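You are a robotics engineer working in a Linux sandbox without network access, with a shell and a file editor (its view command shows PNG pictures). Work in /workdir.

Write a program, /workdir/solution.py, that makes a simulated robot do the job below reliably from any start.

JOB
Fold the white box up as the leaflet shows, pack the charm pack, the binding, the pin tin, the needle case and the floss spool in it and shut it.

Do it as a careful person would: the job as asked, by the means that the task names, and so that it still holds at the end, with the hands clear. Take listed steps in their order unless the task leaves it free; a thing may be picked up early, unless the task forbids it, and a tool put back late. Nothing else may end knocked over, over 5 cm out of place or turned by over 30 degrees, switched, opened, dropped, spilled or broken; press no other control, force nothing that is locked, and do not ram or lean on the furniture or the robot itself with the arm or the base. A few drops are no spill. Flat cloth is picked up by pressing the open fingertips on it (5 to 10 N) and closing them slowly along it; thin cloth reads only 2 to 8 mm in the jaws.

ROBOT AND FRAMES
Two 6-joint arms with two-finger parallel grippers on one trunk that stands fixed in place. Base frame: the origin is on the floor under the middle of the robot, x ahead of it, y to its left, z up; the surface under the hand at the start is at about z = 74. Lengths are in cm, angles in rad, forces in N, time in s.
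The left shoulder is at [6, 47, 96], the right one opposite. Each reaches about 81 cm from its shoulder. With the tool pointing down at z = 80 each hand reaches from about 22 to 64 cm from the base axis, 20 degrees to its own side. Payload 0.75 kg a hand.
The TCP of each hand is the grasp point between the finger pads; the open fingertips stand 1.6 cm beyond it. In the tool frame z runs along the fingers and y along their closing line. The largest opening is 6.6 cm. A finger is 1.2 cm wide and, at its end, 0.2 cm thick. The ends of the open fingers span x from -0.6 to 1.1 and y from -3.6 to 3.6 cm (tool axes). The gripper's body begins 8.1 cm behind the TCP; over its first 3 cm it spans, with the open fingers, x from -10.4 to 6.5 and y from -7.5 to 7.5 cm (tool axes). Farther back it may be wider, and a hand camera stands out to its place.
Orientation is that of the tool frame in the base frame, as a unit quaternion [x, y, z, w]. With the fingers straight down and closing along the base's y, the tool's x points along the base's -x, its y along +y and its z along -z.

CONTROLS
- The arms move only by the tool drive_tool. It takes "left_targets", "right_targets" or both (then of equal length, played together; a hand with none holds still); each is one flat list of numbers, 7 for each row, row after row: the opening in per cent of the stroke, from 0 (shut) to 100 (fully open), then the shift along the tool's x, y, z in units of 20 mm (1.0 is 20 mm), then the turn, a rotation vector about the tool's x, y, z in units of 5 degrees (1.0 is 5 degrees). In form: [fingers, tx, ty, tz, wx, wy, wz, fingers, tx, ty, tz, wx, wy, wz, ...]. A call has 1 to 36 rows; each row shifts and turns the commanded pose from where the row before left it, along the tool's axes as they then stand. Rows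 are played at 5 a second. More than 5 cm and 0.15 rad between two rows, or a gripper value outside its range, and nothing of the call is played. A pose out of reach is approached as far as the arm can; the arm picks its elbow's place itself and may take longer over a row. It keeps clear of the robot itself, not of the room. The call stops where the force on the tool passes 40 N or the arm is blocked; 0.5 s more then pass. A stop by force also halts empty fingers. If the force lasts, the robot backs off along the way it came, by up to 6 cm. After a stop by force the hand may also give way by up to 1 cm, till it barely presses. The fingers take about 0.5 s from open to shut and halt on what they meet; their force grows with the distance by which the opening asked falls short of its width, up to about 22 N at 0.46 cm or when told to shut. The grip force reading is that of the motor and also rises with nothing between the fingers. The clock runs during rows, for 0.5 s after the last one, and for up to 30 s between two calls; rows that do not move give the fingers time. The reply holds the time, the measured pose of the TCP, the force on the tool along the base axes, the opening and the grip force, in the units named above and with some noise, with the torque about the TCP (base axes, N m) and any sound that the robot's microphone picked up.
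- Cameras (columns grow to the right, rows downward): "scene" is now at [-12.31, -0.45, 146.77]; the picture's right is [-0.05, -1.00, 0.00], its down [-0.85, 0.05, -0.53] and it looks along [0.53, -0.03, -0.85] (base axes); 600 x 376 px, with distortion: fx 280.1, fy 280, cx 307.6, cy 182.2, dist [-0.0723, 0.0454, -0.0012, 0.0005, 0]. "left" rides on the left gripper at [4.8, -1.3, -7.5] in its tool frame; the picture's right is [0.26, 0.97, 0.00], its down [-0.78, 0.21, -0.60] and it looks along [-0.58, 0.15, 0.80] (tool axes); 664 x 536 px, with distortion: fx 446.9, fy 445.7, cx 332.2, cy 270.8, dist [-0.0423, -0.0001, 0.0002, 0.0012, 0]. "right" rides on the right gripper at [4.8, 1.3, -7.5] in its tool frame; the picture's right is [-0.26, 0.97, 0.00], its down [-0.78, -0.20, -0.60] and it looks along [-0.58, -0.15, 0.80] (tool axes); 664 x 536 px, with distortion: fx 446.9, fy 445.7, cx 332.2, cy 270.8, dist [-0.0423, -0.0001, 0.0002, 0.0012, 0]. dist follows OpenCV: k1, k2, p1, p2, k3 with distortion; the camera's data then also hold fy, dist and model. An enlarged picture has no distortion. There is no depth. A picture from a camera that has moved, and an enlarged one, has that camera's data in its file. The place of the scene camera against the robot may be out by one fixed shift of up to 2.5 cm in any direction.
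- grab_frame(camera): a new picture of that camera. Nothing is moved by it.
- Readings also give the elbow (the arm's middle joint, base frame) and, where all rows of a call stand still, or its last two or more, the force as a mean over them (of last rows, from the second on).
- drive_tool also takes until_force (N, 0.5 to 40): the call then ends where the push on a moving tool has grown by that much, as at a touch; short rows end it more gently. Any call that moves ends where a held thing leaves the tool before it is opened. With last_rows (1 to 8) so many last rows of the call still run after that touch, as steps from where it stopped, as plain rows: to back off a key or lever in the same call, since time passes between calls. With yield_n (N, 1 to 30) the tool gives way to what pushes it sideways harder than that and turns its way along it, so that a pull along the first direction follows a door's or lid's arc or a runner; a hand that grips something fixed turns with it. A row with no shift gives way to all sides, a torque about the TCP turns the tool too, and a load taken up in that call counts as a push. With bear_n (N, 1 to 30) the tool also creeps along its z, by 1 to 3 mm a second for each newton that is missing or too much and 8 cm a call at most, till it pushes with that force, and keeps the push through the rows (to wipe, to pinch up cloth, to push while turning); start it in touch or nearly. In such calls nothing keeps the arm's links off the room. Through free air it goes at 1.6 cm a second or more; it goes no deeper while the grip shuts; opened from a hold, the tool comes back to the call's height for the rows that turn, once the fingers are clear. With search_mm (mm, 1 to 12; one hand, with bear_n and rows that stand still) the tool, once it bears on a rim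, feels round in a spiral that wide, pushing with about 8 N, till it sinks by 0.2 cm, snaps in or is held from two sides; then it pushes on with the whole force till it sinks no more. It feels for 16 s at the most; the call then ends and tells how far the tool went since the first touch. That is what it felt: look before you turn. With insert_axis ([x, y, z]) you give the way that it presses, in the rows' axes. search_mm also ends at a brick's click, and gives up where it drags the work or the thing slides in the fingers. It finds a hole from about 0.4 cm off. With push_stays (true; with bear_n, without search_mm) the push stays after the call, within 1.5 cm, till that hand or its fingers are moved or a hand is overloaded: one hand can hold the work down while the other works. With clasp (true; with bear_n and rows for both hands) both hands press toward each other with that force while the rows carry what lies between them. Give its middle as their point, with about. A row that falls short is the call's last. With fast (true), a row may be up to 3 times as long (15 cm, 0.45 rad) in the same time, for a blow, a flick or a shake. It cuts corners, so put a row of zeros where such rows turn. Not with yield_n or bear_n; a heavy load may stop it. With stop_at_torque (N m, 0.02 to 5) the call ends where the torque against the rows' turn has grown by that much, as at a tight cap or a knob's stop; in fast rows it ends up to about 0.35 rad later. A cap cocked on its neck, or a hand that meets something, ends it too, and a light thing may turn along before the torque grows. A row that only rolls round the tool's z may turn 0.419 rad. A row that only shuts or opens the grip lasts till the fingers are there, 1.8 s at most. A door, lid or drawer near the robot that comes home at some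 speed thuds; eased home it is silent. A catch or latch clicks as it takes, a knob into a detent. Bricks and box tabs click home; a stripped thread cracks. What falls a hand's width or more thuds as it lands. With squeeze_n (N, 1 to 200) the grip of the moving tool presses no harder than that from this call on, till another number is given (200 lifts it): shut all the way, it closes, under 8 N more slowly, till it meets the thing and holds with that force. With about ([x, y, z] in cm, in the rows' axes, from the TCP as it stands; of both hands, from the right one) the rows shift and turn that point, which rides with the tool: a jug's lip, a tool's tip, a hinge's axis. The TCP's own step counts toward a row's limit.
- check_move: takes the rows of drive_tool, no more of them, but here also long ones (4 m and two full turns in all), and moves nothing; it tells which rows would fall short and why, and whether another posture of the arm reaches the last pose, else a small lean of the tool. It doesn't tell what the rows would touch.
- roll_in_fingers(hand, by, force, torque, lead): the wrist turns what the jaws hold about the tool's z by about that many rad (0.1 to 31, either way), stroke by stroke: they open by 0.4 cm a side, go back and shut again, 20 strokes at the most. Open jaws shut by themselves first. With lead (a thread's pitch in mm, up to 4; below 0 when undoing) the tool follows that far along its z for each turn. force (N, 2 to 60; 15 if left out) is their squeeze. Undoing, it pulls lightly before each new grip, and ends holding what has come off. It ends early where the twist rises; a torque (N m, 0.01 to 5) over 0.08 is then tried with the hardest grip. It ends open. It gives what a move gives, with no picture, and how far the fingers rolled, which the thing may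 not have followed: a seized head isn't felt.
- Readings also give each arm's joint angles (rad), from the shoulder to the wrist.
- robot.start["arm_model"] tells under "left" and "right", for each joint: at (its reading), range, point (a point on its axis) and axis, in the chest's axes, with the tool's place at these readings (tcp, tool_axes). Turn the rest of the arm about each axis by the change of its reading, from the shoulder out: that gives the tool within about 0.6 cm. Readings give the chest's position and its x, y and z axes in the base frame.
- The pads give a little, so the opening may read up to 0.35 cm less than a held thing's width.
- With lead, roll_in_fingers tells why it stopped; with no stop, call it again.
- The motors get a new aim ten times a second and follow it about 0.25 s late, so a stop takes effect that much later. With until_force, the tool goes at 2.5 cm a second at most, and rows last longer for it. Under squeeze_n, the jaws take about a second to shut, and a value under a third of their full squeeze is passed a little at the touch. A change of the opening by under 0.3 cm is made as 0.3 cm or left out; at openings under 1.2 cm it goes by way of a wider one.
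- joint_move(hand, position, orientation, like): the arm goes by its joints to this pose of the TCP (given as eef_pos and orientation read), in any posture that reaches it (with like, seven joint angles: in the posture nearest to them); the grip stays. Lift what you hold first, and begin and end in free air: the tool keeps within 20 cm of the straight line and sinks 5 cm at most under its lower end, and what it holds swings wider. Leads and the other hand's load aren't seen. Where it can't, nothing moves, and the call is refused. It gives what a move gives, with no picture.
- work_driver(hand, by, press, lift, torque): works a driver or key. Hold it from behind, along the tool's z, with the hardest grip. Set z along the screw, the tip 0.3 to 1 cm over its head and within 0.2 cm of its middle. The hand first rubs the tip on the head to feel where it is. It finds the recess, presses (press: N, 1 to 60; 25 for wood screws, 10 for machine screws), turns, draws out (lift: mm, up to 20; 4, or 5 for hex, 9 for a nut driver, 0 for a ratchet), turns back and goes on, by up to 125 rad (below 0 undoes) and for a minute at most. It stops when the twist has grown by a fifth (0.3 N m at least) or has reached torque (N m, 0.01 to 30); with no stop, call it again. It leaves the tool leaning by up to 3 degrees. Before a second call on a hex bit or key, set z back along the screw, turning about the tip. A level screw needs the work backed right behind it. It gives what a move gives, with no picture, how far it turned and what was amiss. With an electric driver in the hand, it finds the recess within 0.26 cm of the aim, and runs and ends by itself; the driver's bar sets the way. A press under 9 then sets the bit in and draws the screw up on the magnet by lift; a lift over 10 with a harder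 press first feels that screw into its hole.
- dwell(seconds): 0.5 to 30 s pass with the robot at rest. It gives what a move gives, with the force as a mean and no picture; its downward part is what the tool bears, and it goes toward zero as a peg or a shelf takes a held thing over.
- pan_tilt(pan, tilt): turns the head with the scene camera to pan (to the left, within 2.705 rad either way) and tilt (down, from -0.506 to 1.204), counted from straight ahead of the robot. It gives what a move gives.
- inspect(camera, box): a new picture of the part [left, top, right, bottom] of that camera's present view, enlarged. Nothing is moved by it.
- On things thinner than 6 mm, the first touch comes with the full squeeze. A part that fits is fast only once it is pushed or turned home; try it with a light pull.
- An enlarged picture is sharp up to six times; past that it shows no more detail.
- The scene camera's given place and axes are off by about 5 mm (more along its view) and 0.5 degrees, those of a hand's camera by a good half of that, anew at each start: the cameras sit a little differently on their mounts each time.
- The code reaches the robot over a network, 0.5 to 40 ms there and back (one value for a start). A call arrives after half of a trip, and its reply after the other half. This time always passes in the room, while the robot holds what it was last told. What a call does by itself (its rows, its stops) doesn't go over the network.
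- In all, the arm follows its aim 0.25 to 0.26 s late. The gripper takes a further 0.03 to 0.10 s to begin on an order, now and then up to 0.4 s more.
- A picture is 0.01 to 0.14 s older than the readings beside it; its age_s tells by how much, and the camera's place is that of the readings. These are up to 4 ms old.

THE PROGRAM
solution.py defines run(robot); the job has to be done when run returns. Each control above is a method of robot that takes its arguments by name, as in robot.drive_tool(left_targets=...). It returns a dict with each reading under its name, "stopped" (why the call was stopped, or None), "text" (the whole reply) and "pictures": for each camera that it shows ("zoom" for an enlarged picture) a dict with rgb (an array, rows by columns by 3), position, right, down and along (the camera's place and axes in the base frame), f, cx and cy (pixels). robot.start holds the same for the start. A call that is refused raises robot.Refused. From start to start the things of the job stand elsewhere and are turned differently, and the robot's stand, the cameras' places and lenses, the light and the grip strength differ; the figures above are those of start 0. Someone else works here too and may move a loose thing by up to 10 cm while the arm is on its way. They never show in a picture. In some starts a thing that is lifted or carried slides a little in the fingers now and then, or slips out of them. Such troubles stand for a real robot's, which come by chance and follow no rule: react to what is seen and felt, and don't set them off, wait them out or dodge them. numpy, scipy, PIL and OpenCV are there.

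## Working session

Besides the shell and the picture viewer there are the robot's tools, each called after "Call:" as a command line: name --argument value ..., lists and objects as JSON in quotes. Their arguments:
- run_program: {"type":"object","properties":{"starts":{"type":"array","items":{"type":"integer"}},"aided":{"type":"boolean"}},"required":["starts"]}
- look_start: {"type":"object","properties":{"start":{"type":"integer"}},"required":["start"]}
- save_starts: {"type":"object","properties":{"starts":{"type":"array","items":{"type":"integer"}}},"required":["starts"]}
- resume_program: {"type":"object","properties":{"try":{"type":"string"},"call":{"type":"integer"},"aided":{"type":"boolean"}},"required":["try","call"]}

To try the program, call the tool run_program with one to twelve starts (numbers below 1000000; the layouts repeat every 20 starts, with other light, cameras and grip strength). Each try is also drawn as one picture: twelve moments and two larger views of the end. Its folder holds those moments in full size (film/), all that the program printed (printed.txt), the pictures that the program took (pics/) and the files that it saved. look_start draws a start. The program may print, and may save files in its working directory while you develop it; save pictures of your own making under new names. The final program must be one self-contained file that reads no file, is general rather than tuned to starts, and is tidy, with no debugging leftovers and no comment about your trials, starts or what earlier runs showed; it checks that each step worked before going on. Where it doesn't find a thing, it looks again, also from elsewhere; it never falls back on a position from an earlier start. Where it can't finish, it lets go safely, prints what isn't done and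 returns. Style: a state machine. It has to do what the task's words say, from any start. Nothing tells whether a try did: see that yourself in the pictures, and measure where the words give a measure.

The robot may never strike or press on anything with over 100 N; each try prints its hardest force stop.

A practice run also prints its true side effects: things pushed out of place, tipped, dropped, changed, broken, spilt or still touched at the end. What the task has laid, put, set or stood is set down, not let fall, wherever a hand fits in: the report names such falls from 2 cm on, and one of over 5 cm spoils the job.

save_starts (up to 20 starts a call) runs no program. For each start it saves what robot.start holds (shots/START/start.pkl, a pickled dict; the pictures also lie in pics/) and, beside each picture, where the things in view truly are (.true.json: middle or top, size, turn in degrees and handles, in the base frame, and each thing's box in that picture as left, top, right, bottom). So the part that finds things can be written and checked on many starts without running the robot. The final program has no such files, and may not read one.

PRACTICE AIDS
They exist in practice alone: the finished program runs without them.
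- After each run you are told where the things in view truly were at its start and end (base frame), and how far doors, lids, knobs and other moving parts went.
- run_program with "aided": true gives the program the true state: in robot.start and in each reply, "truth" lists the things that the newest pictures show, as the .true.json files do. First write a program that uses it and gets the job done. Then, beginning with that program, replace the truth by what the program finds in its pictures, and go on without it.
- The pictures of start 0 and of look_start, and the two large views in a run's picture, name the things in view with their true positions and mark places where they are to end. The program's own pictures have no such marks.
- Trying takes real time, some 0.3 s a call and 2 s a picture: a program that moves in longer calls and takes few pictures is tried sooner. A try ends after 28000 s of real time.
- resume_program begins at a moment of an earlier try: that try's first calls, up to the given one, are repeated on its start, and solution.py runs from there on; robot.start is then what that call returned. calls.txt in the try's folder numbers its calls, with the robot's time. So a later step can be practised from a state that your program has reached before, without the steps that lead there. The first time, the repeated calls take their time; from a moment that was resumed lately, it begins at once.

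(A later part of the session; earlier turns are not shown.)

Call:
run_program --starts '[1,3,6,7,8,9]' --aided true

```text
start 1: the program ran to its end; ended at 1210 s after 618 calls; force stops 1, the hardest at 40 N; side effects: none; picture: runs/084_start1/film.png
truly, at the start (base frame, cm): white box middle [42.2, 22.7, 74.1], turned -7.0 degrees; charm pack middle [52.3, -8.2, 75.7], turned -91.0 degrees; white box inside top [42.3, 22.9, 74.3], turned -7.0 degrees; binding middle [46.7, -15.3, 75.9], turned -95.0 degrees; pin tin middle [42.4, -6.9, 75.7], turned -95.0 degrees; needle case middle [33.3, -7.7, 75.6], turned -101.0 degrees; floss spool middle [37.2, -15.0, 76.0], turned -95.0 degrees; kit box parts board middle [43.0, -11.0, 74.4], turned -95.0 degrees; white box left front ear middle [29.3, 11.9, 74.1], turned to -0.0 degrees (shut 90.0, open 0.0); white box left side middle [30.8, 24.1, 74.1], turned to 0.0 degrees (shut 90.0, open 0.0); white box front wall middle [40.8, 10.7, 74.1], turned to -0.0 degrees (shut 90.0, open 0.0); white box wall top middle [40.5, 8.0, 74.1], turned to -0.0 degrees (shut 90.0, open 0.0); white box inner wall middle [40.2, 5.3, 74.1], turned to 0.0 degrees (shut 90.0, open 0.0); white box left back ear middle [32.2, 36.0, 74.1], turned to 0.0 degrees (shut 90.0, open 0.0); white box right front ear middle [52.3, 9.2, 74.1], turned to -0.0 degrees (shut 90.0, open 0.0); white box right side middle [53.7, 21.3, 74.1], turned to 0.0 degrees (shut 90.0, open 0.0)
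truly, at the end (base frame, cm): white box middle [34.1, 14.7, 74.1], turned -7.0 degrees; charm pack middle [30.9, 18.6, 75.2], turned -100.0 degrees; white box inside top [34.2, 14.9, 74.3], turned -7.0 degrees; pin tin middle [29.2, 12.3, 75.2], turned -94.0 degrees; needle case middle [38.8, 11.0, 75.1], turned -97.0 degrees; floss spool middle [34.4, 10.6, 75.5], turned -97.0 degrees; white box back wall middle [35.4, 24.4, 76.6], turned to 89.5 degrees (shut 90.0, open 0.0); white box lid middle [34.2, 15.3, 78.8], turned to 91.4 degrees (shut 90.0, open 0.0); white box left lid wing middle [25.5, 16.1, 76.9], turned to 87.7 degrees (shut 90.0, open 0.0); white box right lid wing middle [42.9, 13.9, 76.9], turned to 87.7 degrees (shut 90.0, open 0.0); white box left side middle [25.0, 15.9, 76.6], turned to 89.3 degrees (shut 90.0, open 0.0); kit box parts board middle [43.0, -11.0, 74.4], turned -95.0 degrees; white box right side middle [43.3, 13.6, 76.6], turned to 89.2 degrees (shut 90.0, open 0.0); white box wall top middle [33.0, 5.5, 79.0], turned to 79.7 degrees (shut 90.0, open 0.0); white box lid flap middle [33.1, 6.2, 76.7], turned to 88.8 degrees (shut 90.0, open 0.0); white box inner wall middle [33.0, 5.8, 76.7], turned to 99.3 degrees (shut 90.0, open 0.0)
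truly, parts that move: white box left front ear turns from 90 (shut) to 0 (open) degrees: -0 at the start, -35.7 to 148.1 on the way, 89.6 at the end; white box left side turns from 90 (shut) to 0 (open) degrees: 0 at the start, 0 to 150 on the way, 89.3 at the end; white box front wall turns from 90 (shut) to 0 (open) degrees: -0 at the start, -4.1 to 90.6 on the way, 89.5 at the end; white box wall top turns from 90 (shut) to 0 (open) degrees: -0 at the start, -0.2 to 97.2 on the way, 79.7 at the end; white box inner wall turns from 90 (shut) to 0 (open) degrees: 0 at the start, -0.1 to 110 on the way, 99.3 at the end; white box left back ear turns from 90 (shut) to 0 (open) degrees: 0 at the start, -36.3 to 168.8 on the way, 92 at the end; white box right front ear turns from 90 (shut) to 0 (open) degrees: -0 at the start, -71.5 to 146.7 on the way, 89.6 at the end; white box right side turns from 90 (shut) to 0 (open) degrees: 0 at the start, 0 to 160.3 on the way, 89.2 at the end
None 618 [34.1 14.7 -7.2] LF=90 Ls=89 Fw=90 Wt=80 Iw=99 LB=92 RF=90 Rs=89 Bw=90 LW=88 Lid=91 RB=90 RW=88 Tk=89

start 3: the program ran to its end; ended at 1185 s after 669 calls; force stops 4, the hardest at 40 N; side effects: none; picture: runs/084_start3/film.png
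truly, at the start (base frame, cm): white box middle [41.9, 22.9, 74.1], turned 24.0 degrees; charm pack middle [52.8, -8.3, 75.7], turned -83.0 degrees; white box inside top [41.8, 23.0, 74.3], turned 24.0 degrees; binding middle [48.2, -16.0, 75.9], turned -87.0 degrees; pin tin middle [42.8, -8.3, 75.7], turned -87.0 degrees; needle case middle [33.9, -10.2, 75.6], turned -93.0 degrees; floss spool middle [38.7, -17.0, 76.0], turned -87.0 degrees; white box left side middle [31.3, 18.3, 74.1], turned to 0.0 degrees (shut 90.0, open 0.0); kit box parts board middle [44.0, -12.2, 74.4], turned -87.0 degrees; white box front wall middle [46.7, 11.8, 74.1], turned to -0.0 degrees (shut 90.0, open 0.0); white box left front ear middle [36.2, 7.1, 74.1], turned to -0.0 degrees (shut 90.0, open 0.0); white box left back ear middle [26.5, 29.3, 74.1], turned to 0.0 degrees (shut 90.0, open 0.0); white box back wall middle [37.1, 34.0, 74.1], turned to -0.0 degrees (shut 90.0, open 0.0); white box wall top middle [47.8, 9.3, 74.1], turned to -0.0 degrees (shut 90.0, open 0.0); white box right side middle [52.5, 27.5, 74.1], turned to 0.0 degrees (shut 90.0, open 0.0); white box inner wall middle [48.9, 6.8, 74.1], turned to 0.0 degrees (shut 90.0, open 0.0)
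truly, at the end (base frame, cm): white box middle [32.6, 12.0, 74.1], turned -11.0 degrees; charm pack middle [29.6, 16.0, 75.2], turned -101.0 degrees; white box inside top [32.6, 12.1, 74.3], turned -11.0 degrees; binding middle [36.7, 14.4, 75.4], turned -91.0 degrees; pin tin middle [27.6, 9.8, 75.2], turned -88.0 degrees; needle case middle [33.9, -10.2, 75.6], turned -93.0 degrees; floss spool middle [38.7, -17.0, 76.0], turned -87.0 degrees; white box lid flap middle [34.4, 21.5, 96.8], turned to 64.7 degrees (shut 90.0, open 0.0); white box lid middle [34.9, 23.9, 87.0], turned to 44.2 degrees (shut 90.0, open 0.0); white box left lid wing middle [25.9, 23.7, 87.1], turned to 87.2 degrees (shut 90.0, open 0.0); white box right lid wing middle [43.2, 20.4, 87.1], turned to 87.2 degrees (shut 90.0, open 0.0); white box wall top middle [30.8, 2.8, 79.0], turned to 80.7 degrees (shut 90.0, open 0.0); white box right front ear middle [37.0, 1.6, 76.6], turned to 89.6 degrees (shut 90.0, open 0.0); white box right side middle [41.6, 10.2, 76.6], turned to 88.8 degrees (shut 90.0, open 0.0); white box inner wall middle [30.9, 3.1, 76.7], turned to 98.3 degrees (shut 90.0, open 0.0); white box front wall middle [30.8, 2.4, 76.6], turned to 89.5 degrees (shut 90.0, open 0.0)
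truly, parts that move: white box left side turns from 90 (shut) to 0 (open) degrees: 0 at the start, 0 to 148.5 on the way, 88.7 at the end; white box front wall turns from 90 (shut) to 0 (open) degrees: -0 at the start, -4.7 to 90.7 on the way, 89.5 at the end; white box left front ear turns from 90 (shut) to 0 (open) degrees: -0 at the start, -29.1 to 144.9 on the way, 89.6 at the end; white box left back ear turns from 90 (shut) to 0 (open) degrees: 0 at the start, -29.7 to 140.5 on the way, 85.9 at the end; white box back wall turns from 90 (shut) to 0 (open) degrees: -0 at the start, -1.9 to 85.9 on the way, 49.7 at the end; white box wall top turns from 90 (shut) to 0 (open) degrees: -0 at the start, -0.2 to 98.1 on the way, 80.7 at the end; white box right side turns from 90 (shut) to 0 (open) degrees: 0 at the start, 0 to 147.7 on the way, 88.8 at the end; white box inner wall turns from 90 (shut) to 0 (open) degrees: 0 at the start, -0.1 to 109.8 on the way, 98.3 at the end
FAILED Trouble('could not find the pin tin')
pack 669 [ 32.6  12.  -11. ] Ls=89 Fw=90 LF=90 LB=86 Bw=50 Wt=81 Rs=89 Iw=98 Lid=44 RB=88 LW=87 RW=87 RF=90 Tk=65

start 6: the program ran to its end; ended at 812 s after 427 calls; force stops 1, the hardest at 40 N; side effects: kit box front is still touched; kit box inner is still touched; picture: runs/084_start6/film.png
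truly, at the start (base frame, cm): white box middle [44.7, 20.9, 74.1], turned 0.0 degrees; charm pack middle [51.7, -8.0, 75.7], turned -86.0 degrees; white box inside top [44.7, 21.1, 74.3], turned 0.0 degrees; binding middle [46.6, -15.5, 75.9], turned -90.0 degrees; pin tin middle [41.7, -7.5, 75.7], turned -90.0 degrees; needle case middle [32.7, -8.9, 75.6], turned -96.0 degrees; floss spool middle [37.1, -16.0, 76.0], turned -90.0 degrees; kit box parts board middle [42.6, -11.5, 74.4], turned -90.0 degrees; doll quilt middle [64.1, -33.2, 75.9], its own corners [[61.7, -37.5, 74.1], [55.2, -32.1, 74.1], [77.2, -33.3, 74.1], [72.4, -44.7, 74.1]], 26% lying open; white box left front ear middle [33.1, 8.7, 74.1], turned to -0.0 degrees (shut 90.0, open 0.0); white box left side middle [33.2, 21.0, 74.1], turned to 0.0 degrees (shut 90.0, open 0.0); white box inner wall middle [44.7, 3.4, 74.1], turned to 0.0 degrees (shut 90.0, open 0.0); white box front wall middle [44.7, 8.9, 74.1], turned to -0.0 degrees (shut 90.0, open 0.0); white box wall top middle [44.7, 6.1, 74.1], turned to -0.0 degrees (shut 90.0, open 0.0); white box left back ear middle [33.2, 33.0, 74.1], turned to 0.0 degrees (shut 90.0, open 0.0); white box back wall middle [44.7, 33.0, 74.1], turned to -0.0 degrees (shut 90.0, open 0.0)
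truly, at the end (base frame, cm): white box middle [34.4, 12.7, 74.1], turned -15.0 degrees; charm pack middle [51.7, -8.0, 75.7], turned -86.0 degrees; white box inside top [34.5, 12.9, 74.3], turned -15.0 degrees; binding middle [46.6, -15.5, 75.9], turned -90.0 degrees; pin tin middle [41.7, -7.5, 75.7], turned -90.0 degrees; needle case middle [32.7, -8.9, 75.6], turned -96.0 degrees; floss spool middle [37.1, -16.0, 76.0], turned -90.0 degrees; white box wall top middle [32.0, 3.7, 79.0], turned to 80.6 degrees (shut 90.0, open 0.0); white box left front ear middle [26.0, 5.4, 76.5], turned to 89.6 degrees (shut 90.0, open 0.0); white box inner wall middle [32.1, 4.0, 76.7], turned to 99.9 degrees (shut 90.0, open 0.0); white box front wall middle [31.9, 3.4, 76.6], turned to 89.6 degrees (shut 90.0, open 0.0); white box right front ear middle [38.0, 2.1, 76.6], turned to 89.6 degrees (shut 90.0, open 0.0); white box left side middle [25.6, 15.2, 76.6], turned to 90.1 degrees (shut 90.0, open 0.0); white box right side middle [43.3, 10.3, 76.6], turned to 88.8 degrees (shut 90.0, open 0.0); kit box parts board middle [42.6, -11.5, 74.4], turned -90.0 degrees; white box back wall middle [37.6, 24.4, 74.2], turned to -0.0 degrees (shut 90.0, open 0.0)
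truly, parts that move: white box left front ear turns from 90 (shut) to 0 (open) degrees: -0 at the start, -72.4 to 147.6 on the way, 89.6 at the end; white box left side turns from 90 (shut) to 0 (open) degrees: 0 at the start, 0 to 160.6 on the way, 90.1 at the end; white box inner wall turns from 90 (shut) to 0 (open) degrees: 0 at the start, -0.1 to 110.8 on the way, 99.9 at the end; white box front wall turns from 90 (shut) to 0 (open) degrees: -0 at the start, -1.9 to 90.6 on the way, 89.6 at the end; white box wall top turns from 90 (shut) to 0 (open) degrees: -0 at the start, -0.2 to 97.1 on the way, 80.6 at the end; white box left back ear turns from 90 (shut) to 0 (open) degrees: 0 at the start, -72.9 to 0.3 on the way, -40 at the end; white box back wall turns from 90 (shut) to 0 (open) degrees: -0 at the start, -0.4 to 1.4 on the way, -0 at the end; white box left lid wing turns from 90 (shut) to 0 (open) degrees: 0 at the start, 0 to 0.2 on the way, 0.1 at the end
FAILED Trouble('could not fold the left back ear')
fold_back_ears 427 [ 34.4  12.7 -15.4] LF=90 Ls=90 Iw=100 Fw=90 Wt=81 LB=-40 RB=-11 Rs=89 RF=90

start 7: the program ran to its end; ended at 884 s after 474 calls; force stops 5, the hardest at 40 N; side effects: kit box front is still touched; kit box inner is still touched; picture: runs/084_start7/film.png
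truly, at the start (base frame, cm): white box middle [43.0, 21.7, 74.1], turned 7.0 degrees; charm pack middle [52.0, -8.3, 75.7], turned -85.0 degrees; white box inside top [43.0, 21.9, 74.3], turned 7.0 degrees; binding middle [47.2, -15.9, 75.9], turned -89.0 degrees; pin tin middle [42.0, -8.0, 75.7], turned -89.0 degrees; needle case middle [33.1, -9.7, 75.6], turned -95.0 degrees; floss spool middle [37.7, -16.6, 76.0], turned -89.0 degrees; kit box parts board middle [43.1, -12.0, 74.4], turned -89.0 degrees; white box left front ear middle [33.0, 8.1, 74.1], turned to -0.0 degrees (shut 90.0, open 0.0); white box left side middle [31.5, 20.3, 74.1], turned to 0.0 degrees (shut 90.0, open 0.0); white box inner wall middle [45.2, 4.4, 74.1], turned to 0.0 degrees (shut 90.0, open 0.0); white box wall top middle [44.8, 7.0, 74.1], turned to -0.0 degrees (shut 90.0, open 0.0); white box front wall middle [44.5, 9.7, 74.1], turned to -0.0 degrees (shut 90.0, open 0.0); white box left back ear middle [30.0, 32.2, 74.1], turned to 0.0 degrees (shut 90.0, open 0.0); white box back wall middle [41.5, 33.7, 74.1], turned to -0.0 degrees (shut 90.0, open 0.0); white box right front ear middle [56.0, 11.0, 74.1], turned to -0.0 degrees (shut 90.0, open 0.0)
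truly, at the end (base frame, cm): white box middle [34.3, 12.3, 74.2], turned -17.0 degrees; charm pack middle [52.0, -8.3, 75.7], turned -85.0 degrees; white box inside top [34.3, 12.5, 74.3], turned -17.0 degrees; binding middle [47.2, -15.9, 75.9], turned -89.0 degrees; pin tin middle [42.0, -8.0, 75.7], turned -89.0 degrees; needle case middle [33.1, -9.7, 75.6], turned -95.0 degrees; floss spool middle [37.7, -16.6, 76.0], turned -89.0 degrees; white box left front ear middle [25.5, 5.2, 76.6], turned to 89.6 degrees (shut 90.0, open 0.0); white box inner wall middle [31.6, 3.7, 76.7], turned to 100.2 degrees (shut 90.0, open 0.0); white box front wall middle [31.4, 3.1, 76.6], turned to 89.6 degrees (shut 90.0, open 0.0); white box wall top middle [31.5, 3.4, 79.0], turned to 80.2 degrees (shut 90.0, open 0.0); white box right front ear middle [37.4, 1.5, 76.6], turned to 89.6 degrees (shut 90.0, open 0.0); white box left side middle [25.5, 15.0, 76.6], turned to 90.0 degrees (shut 90.0, open 0.0); white box right side middle [43.0, 9.6, 76.6], turned to 89.9 degrees (shut 90.0, open 0.0); white box back wall middle [37.8, 23.8, 74.2], turned to -0.0 degrees (shut 90.0, open 0.0); white box left back ear middle [27.2, 26.4, 76.5], turned to -40.4 degrees (shut 90.0, open 0.0)
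truly, parts that move: white box left front ear turns from 90 (shut) to 0 (open) degrees: -0 at the start, -73.4 to 147.1 on the way, 89.6 at the end; white box left side turns from 90 (shut) to 0 (open) degrees: 0 at the start, 0 to 160.9 on the way, 90 at the end; white box inner wall turns from 90 (shut) to 0 (open) degrees: 0 at the start, -0.1 to 109.6 on the way, 100.2 at the end; white box wall top turns from 90 (shut) to 0 (open) degrees: -0 at the start, -0.2 to 97.5 on the way, 80.2 at the end; white box front wall turns from 90 (shut) to 0 (open) degrees: -0 at the start, -7.2 to 90.5 on the way, 89.6 at the end; white box left back ear turns from 90 (shut) to 0 (open) degrees: 0 at the start, -73.9 to 0.1 on the way, -40.4 at the end; white box back wall turns from 90 (shut) to 0 (open) degrees: -0 at the start, -0.8 to 1.1 on the way, -0 at the end; white box right front ear turns from 90 (shut) to 0 (open) degrees: -0 at the start, -46.3 to 148.2 on the way, 89.6 at the end
FAILED Trouble('could not fold the left back ear')
fold_back_ears 474 [ 34.3  12.3 -17.2] LF=90 Ls=90 Iw=100 Wt=80 Fw=90 LB=-40 RF=90 RB=-24 Rs=90

start 8: the program ran to its end; ended at 1117 s after 577 calls; force stops 1, the hardest at 40 N; side effects: none; picture: runs/084_start8/film.png
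truly, at the start (base frame, cm): white box middle [45.5, 19.2, 74.1], turned -12.0 degrees; charm pack middle [51.7, -8.6, 75.7], turned -84.0 degrees; white box inside top [45.5, 19.4, 74.3], turned -12.0 degrees; binding middle [46.9, -16.3, 75.9], turned -88.0 degrees; pin tin middle [41.6, -8.5, 75.7], turned -88.0 degrees; needle case middle [32.7, -10.3, 75.6], turned -94.0 degrees; floss spool middle [37.4, -17.1, 76.0], turned -88.0 degrees; white box left front ear middle [31.6, 9.7, 74.1], turned to -0.0 degrees (shut 90.0, open 0.0); white box left side middle [34.2, 21.7, 74.1], turned to 0.0 degrees (shut 90.0, open 0.0); white box front wall middle [42.9, 7.4, 74.1], turned to -0.0 degrees (shut 90.0, open 0.0); white box wall top middle [42.3, 4.8, 74.1], turned to -0.0 degrees (shut 90.0, open 0.0); kit box parts board middle [42.8, -12.4, 74.4], turned -88.0 degrees; white box inner wall middle [41.8, 2.1, 74.1], turned to 0.0 degrees (shut 90.0, open 0.0); white box left back ear middle [36.8, 33.4, 74.1], turned to 0.0 degrees (shut 90.0, open 0.0); white box back wall middle [48.1, 31.0, 74.1], turned to -0.0 degrees (shut 90.0, open 0.0); white box right front ear middle [54.2, 4.8, 74.1], turned to -0.0 degrees (shut 90.0, open 0.0)
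truly, at the end (base frame, cm): white box middle [36.0, 13.5, 74.1], turned -8.0 degrees; charm pack middle [32.9, 17.5, 75.2], turned -100.0 degrees; white box inside top [36.0, 13.6, 74.3], turned -8.0 degrees; pin tin middle [31.2, 11.4, 75.2], turned -88.0 degrees; needle case middle [40.7, 9.7, 75.1], turned -99.0 degrees; floss spool middle [36.4, 9.6, 75.5], turned -89.0 degrees; white box back wall middle [37.3, 23.1, 76.6], turned to 87.5 degrees (shut 90.0, open 0.0); white box left back ear middle [30.8, 23.6, 76.6], turned to 89.4 degrees (shut 90.0, open 0.0); white box lid middle [36.1, 14.2, 78.7], turned to 94.0 degrees (shut 90.0, open 0.0); kit box parts board middle [42.8, -12.4, 74.4], turned -88.0 degrees; white box left lid wing middle [27.3, 15.1, 76.8], turned to 87.8 degrees (shut 90.0, open 0.0); white box left side middle [26.9, 14.7, 76.6], turned to 89.5 degrees (shut 90.0, open 0.0); white box right lid wing middle [44.7, 12.7, 76.8], turned to 87.8 degrees (shut 90.0, open 0.0); white box right side middle [45.1, 12.2, 76.6], turned to 89.5 degrees (shut 90.0, open 0.0); white box wall top middle [34.7, 4.2, 79.0], turned to 78.4 degrees (shut 90.0, open 0.0); white box lid flap middle [34.8, 5.0, 76.5], turned to 85.8 degrees (shut 90.0, open 0.0)
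truly, parts that move: white box left front ear turns from 90 (shut) to 0 (open) degrees: -0 at the start, -27.8 to 148.5 on the way, 89.6 at the end; white box left side turns from 90 (shut) to 0 (open) degrees: 0 at the start, 0 to 148 on the way, 89.5 at the end; white box front wall turns from 90 (shut) to 0 (open) degrees: -0 at the start, -1.9 to 90.6 on the way, 89.5 at the end; white box wall top turns from 90 (shut) to 0 (open) degrees: -0 at the start, -1.6 to 97.4 on the way, 78.4 at the end; white box inner wall turns from 90 (shut) to 0 (open) degrees: 0 at the start, -0.1 to 110.9 on the way, 100.6 at the end; white box left back ear turns from 90 (shut) to 0 (open) degrees: 0 at the start, -27.8 to 146.2 on the way, 89.4 at the end; white box back wall turns from 90 (shut) to 0 (open) degrees: -0 at the start, -1.3 to 88.2 on the way, 87.5 at the end; white box right front ear turns from 90 (shut) to 0 (open) degrees: -0 at the start, -20.4 to 146.8 on the way, 89.6 at the end
None 577 [36.  13.5 -7.9] LF=90 Ls=90 Fw=90 Wt=78 Iw=101 LB=89 Bw=88 RF=90 LW=88 Lid=94 RB=90 Rs=90 RW=88 Tk=86

start 9: the program ran to its end; ended at 849 s after 463 calls; force stops 2, the hardest at 45 N; side effects: none; picture: runs/084_start9/film.png
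truly, at the start (base frame, cm): white box middle [42.2, 22.7, 74.1], turned 17.0 degrees; charm pack middle [51.5, -7.5, 75.7], turned -81.0 degrees; white box inside top [42.1, 22.8, 74.3], turned 17.0 degrees; binding middle [47.1, -15.4, 75.9], turned -85.0 degrees; pin tin middle [41.5, -7.8, 75.7], turned -85.0 degrees; needle case middle [32.6, -10.1, 75.6], turned -91.0 degrees; floss spool middle [37.7, -16.7, 76.0], turned -85.0 degrees; white box left side middle [31.1, 19.2, 74.1], turned to 0.0 degrees (shut 90.0, open 0.0); white box left front ear middle [34.8, 7.6, 74.1], turned to -0.0 degrees (shut 90.0, open 0.0); kit box parts board middle [42.8, -11.7, 74.4], turned -85.0 degrees; white box left back ear middle [27.6, 30.7, 74.1], turned to 0.0 degrees (shut 90.0, open 0.0); white box front wall middle [45.8, 11.1, 74.1], turned to -0.0 degrees (shut 90.0, open 0.0); white box wall top middle [46.6, 8.5, 74.1], turned to -0.0 degrees (shut 90.0, open 0.0); white box inner wall middle [47.4, 5.9, 74.1], turned to 0.0 degrees (shut 90.0, open 0.0); white box back wall middle [38.6, 34.2, 74.1], turned to -0.0 degrees (shut 90.0, open 0.0); white box left lid wing middle [25.0, 42.4, 74.1], turned to 0.0 degrees (shut 90.0, open 0.0)
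truly, at the end (base frame, cm): white box middle [32.7, 11.7, 74.1], turned -4.0 degrees; charm pack middle [51.5, -7.5, 75.7], turned -81.0 degrees; white box inside top [32.7, 11.9, 74.3], turned -4.0 degrees; binding middle [47.1, -15.4, 75.9], turned -85.0 degrees; pin tin middle [41.5, -7.9, 75.7], turned -85.0 degrees; needle case middle [32.6, -10.1, 75.6], turned -91.0 degrees; floss spool middle [37.7, -16.7, 76.0], turned -85.0 degrees; white box right back ear middle [43.6, 22.8, 76.5], turned to -18.0 degrees (shut 90.0, open 0.0); white box lid middle [34.5, 35.3, 74.2], turned to -0.0 degrees (shut 90.0, open 0.0); white box back wall middle [33.6, 23.8, 74.2], turned to 0.0 degrees (shut 90.0, open 0.0); white box right lid wing middle [45.0, 34.8, 74.2], turned to 0.1 degrees (shut 90.0, open 0.0); white box left back ear middle [23.1, 24.4, 76.2], turned to -12.5 degrees (shut 90.0, open 0.0); white box inner wall middle [31.5, -4.3, 78.6], turned to 15.2 degrees (shut 90.0, open 0.0); white box left lid wing middle [23.9, 36.4, 74.2], turned to 0.2 degrees (shut 90.0, open 0.0); white box lid flap middle [35.3, 46.3, 74.2], turned to 0.0 degrees (shut 90.0, open 0.0); kit box parts board middle [42.8, -11.7, 74.4], turned -85.0 degrees
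truly, parts that move: white box left side turns from 90 (shut) to 0 (open) degrees: 0 at the start, 0 to 150.8 on the way, 69.5 at the end; white box left front ear turns from 90 (shut) to 0 (open) degrees: -0 at the start, -39.4 to 146.9 on the way, 77.2 at the end; white box left back ear turns from 90 (shut) to 0 (open) degrees: 0 at the start, -40 to 0.4 on the way, -12.5 at the end; white box front wall turns from 90 (shut) to 0 (open) degrees: -0 at the start, -3.9 to 90.6 on the way, 30.2 at the end; white box wall top turns from 90 (shut) to 0 (open) degrees: -0 at the start, -9 to 14.9 on the way, 1.1 at the end; white box inner wall turns from 90 (shut) to 0 (open) degrees: 0 at the start, 0 to 39 on the way, 15.2 at the end; white box back wall turns from 90 (shut) to 0 (open) degrees: -0 at the start, -0.5 to 2.4 on the way, 0 at the end; white box left lid wing turns from 90 (shut) to 0 (open) degrees: 0 at the start, 0 to 0.3 on the way, 0.2 at the end
FAILED Trouble('could not lock the front wall')
lock_front 463 [32.7 11.7 -4. ] Ls=70 LF=77 LB=-12 Fw=30 Wt=1 Iw=15 RB=-18 Rs=90 RF=86
```

```bash
cd /workdir; python3 show.py 084 | cut -c1-700
```

```text
##### 084_start1
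find_blank: @0 E0.1,0.4,-0.2
fold_sides: @34 Ls11(-1) E0.1,-0.3,-0.2 @44 Ls23(-1)^54 @55 Ls37(-1)^78 @65 Ls84(-1)^141 @82 !90F [bent 159 first 146 radius 3.0] LB-17(+0)^0 LF-18(+0)^0 Ls89(-1)^150 @105 mv Rs5(-1) @125 Rs15(-1)^47 @136 Rs31(-3)^67 @146 Rs40(+9)^84 @156 RB-3(+0) RF-3(+0) Rs85(+1)^142 @171 [bent 158 first 146 radius 2.9] @195 mv [bent 165 first 147 radius 3.0] RB-39(+0)^-10 RF-38(-1)^-10 Rs95(+1)^160 @226
fold_front_ears: @226 mv Rs90(+1) LF86(+2)^148 @251 RF84(+1)^146 Rs86(+1) @270
raise_front: @270 mv Rs90(+1) Iw14(+0)^40 @288 mv Fw51(+1)^91 Iw18(+5)^36 @310
lock_front: @310 mv click, click Fw90(-3) Iw100(+0)^110 LF90(-2) Ls90(+0) RF90(-2) E0.0,0.0,-0.1
fold_back_ears: @346 mv LB87(-85)^148 E0.3,0.6,0.1 @371 LB100(+1)^169 E0.0,-0.2,-0.3 @389 RB87(+0)^148 @408
raise_back: @408 mv Fw90(-4) E0.1,0.1,-0.7 Bw42(-5)^91 Lid18(+6)^38 @432
fold_wings: @432 Bw42(+4) LW86(-3)^147 Lid15(-4) Tk-16(-22)
raise_back: @448
fold_wings: @448 RW85(+1)^145
raise_back: @465
fold_wings: @465
fold_tuck: @465 Bw33(-2) Lid15(+3) Tk59(+17)^108 E0.1,-0.2,-0.1
set_lid: @480 Bw50(+12)^90 LB89(+15) LW88(-6) Lid45(-12)^75 Tk67(+3)^122 E0.1,0.4,-0.6 @499
pack: @499 [floss[  6.7 -30. ] needl[  2.3 -23.3] pin t[ 11.1 -21.1] bindi[ 16.4 -29. ] charm[ 21.2 -21.3]] [score 0.76 foot [52.5 -8.5 75. ] bearing -90 lean 34] @515 [floss[  7.3 -29.9] needl[  2.8 -23.2] pin t[ 11.6 -21. ] bindi[ 17.  -28.8] charm[-3.7  2.8]] [score 0.99 foot [ 46.87 -15.54  74.9 ] bearing 0 lean 42] IK532 IK533 @533 [floss[  7.3 -29.9] needl[  2.8 -23.3] pin t[ 11.6 -21. ] bindi[3.2 2.3] charm[-3.9  2.6]] [score 0.97 foot [42.5  -7.13 74.8 ] bearing 0 lean 16] @550 RW86(+5) [floss[  7.8 -29.8] needl[  3.3 -23.1] pin t[-5.  -3.7] bindi[3.2 2.4] charm[-3.9  2.6]] [score 0.98 foot [33.42 -7.92 75.1 ] bearing -11 lean 24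] @567 [floss[  6.5 -29.8] needl[ 5.  -3.5] pin t[-5.1 
shut: @588 [over] [caged] [backed] [short 0.54 tips [ 0.2 -5.6  9. ] [ 0.2 -8.7  7.1]] [short 0.19 tips [ 0.3 -5.6  8.9] [ 0.2 -8.4  7. ]] [short 0.23 tips [ 0.2 -5.7  9. ] [ 0.2 -8.4  7.1]] [short 0.31 tips [ 0.2 -5.8  9.1] [ 0.2 -8.5  7.1]] [lowered [ 0.2 -6.1  7.9] [ 0.2 -8.6  5.6]] [[ 0.3 -6.2  6.8] [ 0.3 -8.8  5.5]] [[ 0.2 -5.9  6.5] [ 0.2 -9.1  5.8]] [[ 0.1 -5.8  6.2] [  0.1 -11.5   5.7]] [[ 0.1 -5.7  5. ] [  0.1 -11.7   4.3]] [pressed [ 0.  -5.9  4.8]] Bw90(-1) Lid91(+1) RB90(+3) Tk88(-18)^105 E0.1,-0.2,-0.4
== END None 618
##### 084_start3
find_blank: @0 E-0.7,0.9,0.2
fold_sides: @34 E0.4,0.2,0.9 @45 !51F @56 @67 Ls7(-1) @78 Ls21(-2)^49 @91 mv Ls33(-1)^73 @110 LB-1(+5) Ls68(-1)^135 @123 !133F [bent 169 first 146 radius 2.7] LB-2(+1) Ls80(-1)^140 @149 mv !163F [bent 175 first 156 radius 3.4] @180 mv !195F [bent 160 first 146 radius 3.1] LB-13(-7)^-4 LF-13(+0)^-4 Ls88(-1)^148 @211 mv Rs4(-1) @230 Rs16(-2)^48 @242 Rs31(-4)^69 @252 Rs67(+4)^132 @267 [bent 153 first 143 radius 2.7] RB-13(+1) RF-12(+0) Rs88(+2)^148 @293
fold_front_ears: @293 mv LF85(+0)^145 @321 RF87(+1)^148 @343
raise_front: @343 mv Iw14(-2)^39 @362 mv Fw50(+0)^91 Iw17(+4)^34 @384
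lock_front: @384 mv click, click Fw90(-4) Iw99(+1)^110 LF90(-4) Ls90(+0) E0.5,0.5,0.5
fold_back_ears: @422 mv LB82(+2)^140 @450 RB87(+1)^149 @470
raise_back: @470 mv Bw41(+1)^91 Lid19(-1)^40 E0.5,0.2,0.7 @497
fold_wings: @497 LW85(-3)^147 Tk-7(+3)
raise_back: @514
fold_wings: @514 Bw42(+5) Lid13(-5) RB87(+4) RW84(+3)^146 Tk-14(+17) E0.6,0.6,0.9
raise_back: @531
fold_wings: @531
fold_tuck: @531 Bw32(+1)^41 Lid18(+0) Tk57(+0)^106 E0.5,0.3,0.9
set_lid: @547 Bw50(+13)^91 LB86(-1) Lid46(-13)^76 RW87(+0) Tk64(+4)^117 E0.6,0.8,0.7 @568
pack: @568 [bindi[ 18.7 -25.8] floss[  9.3 -28.4] needl[  3.9 -22.6] pin t[ 11.3 -19.8] charm[ 22.1 -17.7]] [score 0.73 foot [53.61 -7.83 75.13] bearing -82 lean 28] @579 [bindi[ 18.8 -26. ] floss[  9.3 -28.4] needl[  3.9 -22.6] pin t[ 11.3 -19.8] charm[ 22.4 -17.7]] [score 0.73 foot [53.83 -7.83 75.2 ] bearing -81 lean 28] @595 [bindi[ 19.7 -25.6] floss[ 10.3 -28.1] needl[  4.8 -22.4] pin t[ 12.2 -19.5] charm[-4.   2.5]] [score 0.98 foot [ 49.1  -15.58  75.  ] bearing 0 lean 32] @612 [bindi[3.3 2.4] floss[ 10.2 -28.1] needl[  4.8 -22.4] pin t[ 12.1 -19.5] charm[-3.8  2.6]] [score 0.80 foot [43.59 -7.88 74.45] bearing 0 lean 8] @629 [bindi[3.4 2.3] floss[ 11.1 -27.8] needl[  5.5 -22.2] charm
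job.Trouble: could not find the pin tin
##### 084_start6
find_blank: @0 E-1.6,-1.6,0.3
fold_sides: @34 Ls15(-1)^41 E0.3,0.3,0.4 @44 Ls29(-1)^64 @56 Ls41(-1)^86 @66 Ls84(-1)^141 @80 [bent 165 first 146 radius 3.1] @103 mv !118F [bent 165 first 145 radius 3.1] LB-40(+0)^-3 LF-40(-1)^-3 Ls95(-1)^160 @133 mv Ls90(-1) Rs8(-1) @151 Rs17(-2)^50 @162 Rs30(-4)^66 @173 mv Rs70(+2)^134 @194 [bent 153 first 145 radius 2.8] RB-11(+0) RF-11(+0) Rs88(+1)^146 @217
fold_front_ears: @217 mv LF87(+1)^147 Ls87(-1) @242 RF87(+1)^148 @260
raise_front: @260 Iw13(+0)^38 @272 mv Fw50(+1)^91 @294
lock_front: @294 mv !314H click, click Fw89(-1) Iw100(+0)^111 LF90(-2) Ls90(+0) RF90(-2)
fold_back_ears: @330 mv E0.5,0.9,-0.1 IK342 IK343 IK344 IK345 IK346 IK347 IK348 IK351 IK352 E0.3,0.2,0.6 @357 IK362 IK364 IK365 IK366 IK367 IK368 IK369 IK372 IK373 @378 IK383 IK385 IK386 IK387 IK388 IK389 IK390 IK393 IK394 @400 IK405 IK407 IK408 IK409 IK410 IK411 IK412 IK415 IK416 @422
job.Trouble: could not fold the left back ear
##### 084_start7
find_blank: @0 E-1.6,-1.7,-0.0
fold_sides: @34 Ls15(-1)^41 E0.5,0.3,0.7 @45 Ls30(-1)^66 @55 Ls69(-1)^137 @71 [bent 162 first 143 radius 2.7] Ls82(-1)^141 @94 [bent 166 first 145 radius 3.1] @117 mv !130F !132F [bent 160 first 150 radius 3.0] @148 !155F [bent 168 first 146 radius 3.2] LB-41(+0)^-5 LF-41(+0)^-5 Ls95(-1)^161 @171 mv Ls89(-1) Rs9(-1) @190 Rs21(-2)^53 @201 Rs36(+15)^76 @212 !216F Rs75(+2)^130 @227 mv !238F [bent 159 first 146 radius 3.1] RB-24(+0)^-5 RF-24(+0)^-5 Rs91(+1)^152 @258
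fold_front_ears: @258 mv LF86(+1)^147 @284 RF87(+1)^148 @303
raise_front: @303 Iw15(-1)^40 @315 mv Fw51(+0)^90 @336
lock_front: @336 mv click, click Fw90(-1) Iw100(+0)^110 LF90(-2) Ls90(+0)
fold_back_ears: @371 mv E0.8,1.1,0.8 IK384 IK385 IK386 IK387 IK388 IK389 IK390 IK393 IK394 @399 mv IK411 IK412 IK413 IK414 IK415 IK416 IK417 IK420 IK421 E0.6,0.4,0.7 @426 IK431 IK433 IK434 IK435 IK436 IK437 IK438 IK441 IK442 @448 IK453 IK455 IK456 IK457 IK458 IK459 IK460 IK463 IK464 @470
job.Trouble: could not fold the left back ear
##### 084_start8
find_blank: @0 E-2.2,-0.2,0.4
fold_sides: @34 Ls14(+0)^40 E-0.5,0.4,0.8 @45 Ls31(-1)^68 @55 Ls69(+0)^138 @69 !77F [bent 171 first 140 radius 2.7] Ls72(+0)^135 @93 mv [bent 153 first 144 radius 2.8] LB-13(+0) LF-14(+0) Ls88(-1)^148 @124 mv Rs9(-1) @142 Rs21(-2)^53 @156 Rs34(-5)^73 @166 Rs70(+2)^137 @181 [bent 153 first 146 radius 2.7] RB-8(+0) RF-8(+0) Rs87(+1)^144 @205
fold_front_ears: @205 mv LF88(+1)^148 @230 RF86(+1)^146 @247
raise_front: @247 Iw11(-2)^38 @259 mv Fw51(+1)^91 Iw15(+1)^33 @281
lock_front: @281 mv click, click Fw89(-3) Iw100(+0)^111 RF89(-2) Rs89(+0)
fold_back_ears: @318 mv LB86(+1)^146 @342 RB88(+0)^148 @359
raise_back: @359 mv Bw41(+0)^91 Lid18(-1)^40 @385
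fold_wings: @385 LW86(-3)^148 Lid14(+1) Tk-5(-2)
raise_back: @401
fold_wings: @401 RB87(+3) RW85(+1)^145 Tk-16(-18) E-0.2,0.7,1.1
raise_back: @417
fold_wings: @417
fold_tuck: @417 Bw33(+3)^43 Lid18(-3) Tk57(+4)^107
set_lid: @434 Bw51(+11)^91 Lid45(-11)^76 Tk63(+2) @452
pack: @452 [bindi[ 16.1 -28.5] charm[ 19.7 -20.1] pin t[  9.8 -21.5] needl[  1.2 -24.7] floss[  6.6 -30.8]] [score 0.74 foot [51.64 -8.17 75.2 ] bearing -82 lean 34] @469 Fw90(-7) [bindi[ 16.1 -28.5] charm[-3.7  2.9] pin t[  9.8 -21.5] needl[  1.2 -24.7] floss[  6.6 -30.8]] [score 0.98 foot [ 46.97 -15.84  75.07] bearing 0 lean 42] IK485 IK486 @486 [bindi[2.9 2.5] charm[-3.9  2.9] pin t[  9.8 -21.5] needl[  1.1 -24.7] floss[  6.5 -30.8]] [score 0.97 foot [41.56 -8.08 74.7 ] bearing 0 lean 14] @497 [bindi[2.9 2.5] charm[-3.9  2.9] pin t[  9.8 -21.5] needl[  1.1 -24.7] floss[  6.5 -30.8]] [score 0.94 foot [41.64 -8.12 74.8 ] bearing 0 lean 14] @513 [bindi[2.9 2.5] charm[-3.9  2.9] pin t[-4.6 -
shut: @549 [over] [caged] [backed] [short 0.73 tips [ 0.2 -5.6  9.1] [ 0.1 -8.8  7.2]] [short 0.20 tips [ 0.2 -5.5  9.1] [ 0.1 -8.3  7.1]] [short 0.31 tips [ 0.1 -5.6  9.1] [ 0.1 -8.4  7.2]] [short 0.31 tips [ 0.1 -5.6  9.1] [ 0.1 -8.4  7.2]] [lowered [ 0.2 -6.   8. ] [ 0.2 -8.5  5.7]] [[ 0.6 -6.2  6.9] [ 0.6 -8.7  5.6]] [[ 0.5 -5.8  6.7] [ 0.5 -8.9  6. ]] [[ 0.3 -5.6  6.5] [  0.2 -11.3   5.9]] [[ 0.1 -5.8  4.7] [  0.1 -11.8   4.1]] [pressed [ 0.  -6.1  4.5]] Bw88(+4) Fw90(-11) LB89(-3) LW88(-10) Lid94(-6) Rs89(+5) Tk85(-17)^101
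== END None 577
##### 084_start9
find_blank: @0 E-0.9,-0.9,0.4
fold_sides: @34 Ls12(+0)^40 E0.1,0.1,0.4 @44 Ls23(-1)^57 @55 Ls35(-1)^76 @67 LB-5(+0) LF-5(+0) Ls84(-1)^142 @81 mv [bent 156 first 146 radius 3.0] @112 [bent 161 first 146 radius 3.1] LB-20(-1)^-10 LF-20(+0)^-10 Ls90(-1)^151 @135 mv Rs4(-1) @154 Rs15(-1)^46 @165 !170F Rs30(-4) @175 mv Rs41(+8)^84 @193 RB-3(+0) RF-3(+0) Rs85(+1)^142 @208 [bent 157 first 146 radius 3.0] RB-18(+0)^-8 RF-18(+0)^-4 Rs90(+1)^150 @232
fold_front_ears: @232 mv LF86(+0)^147 Ls87(-1) @257 RF87(+1)^148 @275
raise_front: @275 Iw14(-3)^39 @287 mv Fw51(+0)^91 Iw18(+1)^36 @310
lock_front: @310 mv Fw51(+39)^90 Iw15(+56) @350 mv Fw31(+59)^51 Iw15(+108) LB-16(-6) LF79(+8)^95 Ls80(+6) @390 !398F Fw30(+63) Iw14(+98) LB-13(-9) LF62(+25)^87 Ls71(+15)^91 Rs90(+6) E1.0,0.1,2.0 @422 mv Iw15(+117) LF77(+8)^104 @463
job.Trouble: could not lock the front wall
```

```bash
cd /workdir; python3 show.py 084_start9 318 350 | cut -c1-170; echo; python3 show.py 084_start8 289 318 | cut -c1-170
```

```text
##### 084_start9
[318] press_on l p=[0.3 6.4 7.4] e=[0.3 0.4 -0.1] F=[-1 1 2] w=6.59 g=0 | 
[319] press_on l p=[0.1 5.9 1.5] e=[0.1 -0.1 0.3] F=[1 1 4] w=6.59 g=0 | 
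[320] press_on l p=[-0. 6. 1.1] e=[-0. 0. -0.1] F=[0 1 3] w=6.59 g=0 | 
[321] press_on l p=[-0.1 5.9 0.3] e=[-0.1 -0.1 0.2] F=[-7 6 12] w=6.55 g=0 | 
[322] press_on l p=[-0.1 5.9 0.3] e=[-0. 0. 0.] F=[3 -4 7] w=6.52 g=0 | Fw=50 
[323] press_on l p=[-0.2 6. 0.4] e=[-0.1 0.1 0.] F=[5 -7 14] w=6.52 g=0 | 
[324] press_on l p=[-0.2 6. 0.3] e=[-0.2 0.1 0.] F=[4 -6 16] w=6.48 g=0 | 
[325] roll_inner_wall r p=[-5. -21. 10.1] e=[-0.1 -0.5 0.1] F=[0 0 3] w=2.99 g=0 | 
[326] roll_inner_wall r p=[-4.9 -17. 7.2] e=[0. 0.5 0.2] F=[-3 -3 4] w=2.99 g=0 | 
[327] roll_inner_wall r p=[-5.1 -17.9 6.6] e=[-0.2 -0.3 -0.4] F=[3 7 -6] w=2.99 g=0 | 
[328] roll_inner_wall r p=[-4.8 -17.6 7.1] e=[0.1 -0. 0.1] F=[-1 0 -4] w=2.99 g=0 | 
[329] roll_inner_wall r p=[-6.1 -12.2 7.7] e=[-1.2 1. 0.4] F=[-3 -7 2] w=6.59 g=0 | Fw=51 
[330] roll_inner_wall r p=[-6. -10.6 5.4] e=[-1.1 0.1 -0.7] F=[-4 -8 2] w=6.59 g=0 | 
[331] roll_inner_wall r p=[-6.3 -8.8 3.2] e=[-1.4 -0.2 -1.3] F=[-4 -10 2] w=5.58 g=1 | Fw=55 
[332] roll_inner_wall r p=[-6. -8.2 1.6] e=[-1.1 -0.4 -1.4] F=[-4 -13 5] w=4.25 g=1 | Fw=67 Iw=17 
[333] roll_inner_wall r p=[-5.9 -8.2 1.5] e=[-1. -0.3 -0.6] F=[-6 -14 10] w=3.71 g=2 | box[33.5 12.6 -4.4] LF=88 Fw=73 Wt=-0 Iw=14 
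[334] roll_inner_wall r p=[-5.8 -8.4 1.3] e=[-0.9 -0.1 -0.1] F=[-6 -15 12] w=2.92 g=4 | Fw=80 Wt=-3 Iw=11 
[335] roll_inner_wall r p=[-5.8 -8.8 1.2] e=[-0.9 0. 0.1] F=[-7 -15 11] w=1.84 g=3 | LF=89 Fw=86 Wt=-6 Iw=7 
[336] roll_inner_wall r p=[-5.8 -9.2 1.3] e=[-0.9 0.1 0.4] F=[0 9 6] w=0.83 g=5 | 
[337] roll_inner_wall r p=[-5.7 -9.1 1.3] e=[-0.8 0.2 0.4] F=[-2 6 3] w=0.5 g=25 | Fw=90 Wt=-9 Iw=4 
[338] roll_inner_wall r p=[-5.7 -9.1 1.5] e=[-0. -0. 0.2] F=[-6 -15 -2] w=0.5 g=25 | tilt1 
[339] roll_inner_wall r p=[-5.7 -9.1 1.3] e=[-0. -0. 0.] F=[-6 -17 2] w=0.54 g=25 | Wt=-5 
[340] roll_inner_wall r p=[-5.7 -9.1 1.3] e=[-0. -0. 0.] F=[-6 -16 4] w=0.58 g=26 | Wt=-3 Iw=8 
[341] roll_inner_wall r p=[-5.7 -9.1 1.3] e=[0. -0. 0.] F=[-6 -20 4] w=0.61 g=25 | box[33.5 12.8 -4.] Wt=1 Iw=11 
[342] roll_inner_wall r p=[-5.7 -9.2 1.3] e=[0. -0. 0.] F=[-6 -21 4] w=0.68 g=25 | LF=90 Wt=4 
[343] roll_inner_wall r p=[-5.6 -9.2 1.4] e=[0.1 -0. 0.1] F=[-7 -22 4] w=0.83 g=25 | Wt=6 
[344] roll_inner_wall r p=[-5.6 -9.2 1.4] e=[0.1 -0. 0.2] F=[-7 -22 4] w=0.94 g=25 | tilt1 Wt=7 
[345] roll_inner_wall r p=[-5.6 -8.9 1.3] e=[0.1 0.2 0.] F=[5 15 -1] w=0.5 g=25 | box[33.6 13. -4.] Wt=-5 Iw=8 
[346] let_go r p=[-5.4 -9.1 8.6] e=[0.3 -0.3 -0.6] F=[1 1 -5] w=2.99 g=0 | LF=88 Fw=74 Wt=2 Iw=16 
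[347] lock_front r p=[1.8 -38.3 28.2] e=[0.1 0.1 0.2] F=[5 5 2] w=2.95 g=0 | LF=86 Fw=52 
[348] lift_off l p=[-0.3 6.4 7.4] e=[-0. -0.1 -0.1] F=[0 0 -5] w=6.59 g=0 | 
 LOOK 0.8s place=[33.8 13. -3.5] err=[0.21 0.03 0.51] Fw=90(+39) Iw=71(+56) LB=-21(-1) LF=87(+0) Ls=87(-0) RB=-19(-0) RF=88(+1) Rs=90(+1)
== lock_front @350

##### 084_start8
 LOOK 0.1s place=[34. 12.4 -4.3] err=[-0.35 0.27 0.72] Fw=51(+1) Iw=16(+0) LB=-13(+0) LF=88(+1) Ls=87(-0) RB=-8(+0) RF=87(+1) Rs=87(+1)
[290] press_on l p=[-0.1 6.1 7.5] e=[-0.1 0.1 0.] F=[2 1 3] w=6.58 g=0 | 
[291] press_on l p=[0. 5.9 1.3] e=[0. -0.1 0.1] F=[1 -1 3] w=6.58 g=0 | 
[292] press_on l p=[-0. 5.9 0.3] e=[-0. -0.1 0.2] F=[0 0 16] w=6.61 g=1 | 
[293] press_on l p=[-0.1 5.9 0.3] e=[-0. -0. 0.1] F=[2 -3 10] w=6.55 g=0 | 
[294] press_on l p=[-0.1 6. 0.3] e=[-0.1 0.1 0.] F=[0 -4 16] w=6.55 g=0 | Fw=50 
[295] roll_inner_wall r p=[-4.6 -21. 9.8] e=[0.3 -0.2 -0.] F=[1 1 3] w=2.99 g=0 | 
[296] roll_inner_wall r p=[-4.9 -17.8 6.9] e=[-0. -0. -0.] F=[-3 -6 3] w=2.99 g=0 | 
[297] roll_inner_wall r p=[-5.8 -12.3 7.5] e=[-0.9 0.9 0.1] F=[-3 -9 3] w=6.55 g=0 | LF=89 Fw=83 Wt=3 Iw=18 
[298] roll_inner_wall r p=[-6. -10.3 5.9] e=[-1.1 0.4 -0.3] F=[-3 -9 7] w=6.58 g=1 | LF=90 Fw=90 Wt=13 Iw=34 
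[299] roll_inner_wall r p=[-6. -8.4 3.5] e=[-1.1 0.2 -0.9] F=[-2 -9 6] w=5.6 g=0 | Wt=62 Iw=39 
[300] roll_inner_wall r p=[-6. -7.8 1.9] e=[-1.1 -0.1 -1.1] F=[-3 -9 6] w=4.26 g=1 | Ls=90 Wt=92 Iw=38 Rs=90 
[301] roll_inner_wall r p=[-5.9 -8. 1.2] e=[-1. -0. -0.9] F=[-4 -8 6] w=3.71 g=2 | Fw=90 Wt=97 Iw=45 
[302] roll_inner_wall r p=[-5.8 -8.3 0.7] e=[-0.9 -0. -0.8] F=[-4 -10 5] w=2.87 g=2 | Iw=59 
[303] roll_inner_wall r p=[-5.8 -8.6 0.8] e=[-0.9 0.2 -0.3] F=[-6 -13 8] w=1.91 g=13 | Wt=81 Iw=86 Rs=89 
[304] roll_inner_wall r p=[-5.7 -9.1 0.9] e=[-0.8 0.3 0.] F=[2 14 0] w=0.84 g=22 | box[34.3 12.4 -4.9] Wt=69 Iw=111 
[305] roll_inner_wall r p=[-5.7 -9.1 0.9] e=[-0.8 0.3 0.] F=[0 10 -1] w=0.84 g=21 | 
[306] roll_inner_wall r p=[-5.7 -9. 0.9] e=[0. 0. -0.] F=[-3 -10 5] w=0.84 g=21 | 
[307] roll_inner_wall r p=[-5.7 -9.1 0.8] e=[-0. 0. -0.1] F=[-6 -18 5] w=0.87 g=22 | Fw=90 Wt=72 Iw=109 
[308] roll_inner_wall r p=[-5.7 -9.1 0.8] e=[0. 0. -0.1] F=[-6 -19 5] w=0.9 g=23 | Wt=74 Iw=106 
[309] roll_inner_wall r p=[-5.7 -9.1 0.8] e=[0. -0. -0.1] F=[-6 -20 5] w=0.93 g=24 | Wt=76 Iw=104 
[310] roll_inner_wall r p=[-5.5 -9. 0.8] e=[0.2 0.1 -0.] F=[-6 -22 5] w=1.01 g=28 | box[34.4 12.6 -4.3] Wt=77 Iw=103 
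[311] roll_inner_wall r p=[-5.4 -9. 1.] e=[0.3 0.1 0.2] F=[-7 -23 5] w=1.1 g=30 | tilt1 Wt=79 Iw=102 Bw=1 
[312] roll_inner_wall r p=[-5.4 -9. 1.1] e=[0.3 0.1 0.3] F=[-6 -22 7] w=1.19 g=33 heard: click, click | box[34.5 12.8 -3.8] tilt1 
[313] roll_inner_wall r p=[-5.4 -8.7 0.7] e=[0.3 0.3 -0.2] F=[5 17 -3] w=0.84 g=30 | 
[314] let_go r p=[-5.4 -8.7 7.7] e=[0.1 -0. -0.9] F=[0 1 -4] w=3.02 g=0 | Fw=90 Iw=100 
[315] lock_front r p=[1.7 -38.5 28.3] e=[-0.3 -0.2 0.3] F=[6 7 2] w=3.02 g=0 | 
[316] lift_off l p=[0.1 6.6 7.3] e=[0.2 0. -0.2] F=[-1 1 -5] w=6.58 g=0 | RF=90 
 LOOK 0.1s place=[34.2 13.4 -3.2] err=[-0.34 0.57 0.79] Fw=86(-3) Iw=100(-0) LB=-14(-1) LF=88(-1) Ls=89(-0) RB=-8(-0) RF=87(-2) Rs=89(+0)
== fold_back_ears @318
```

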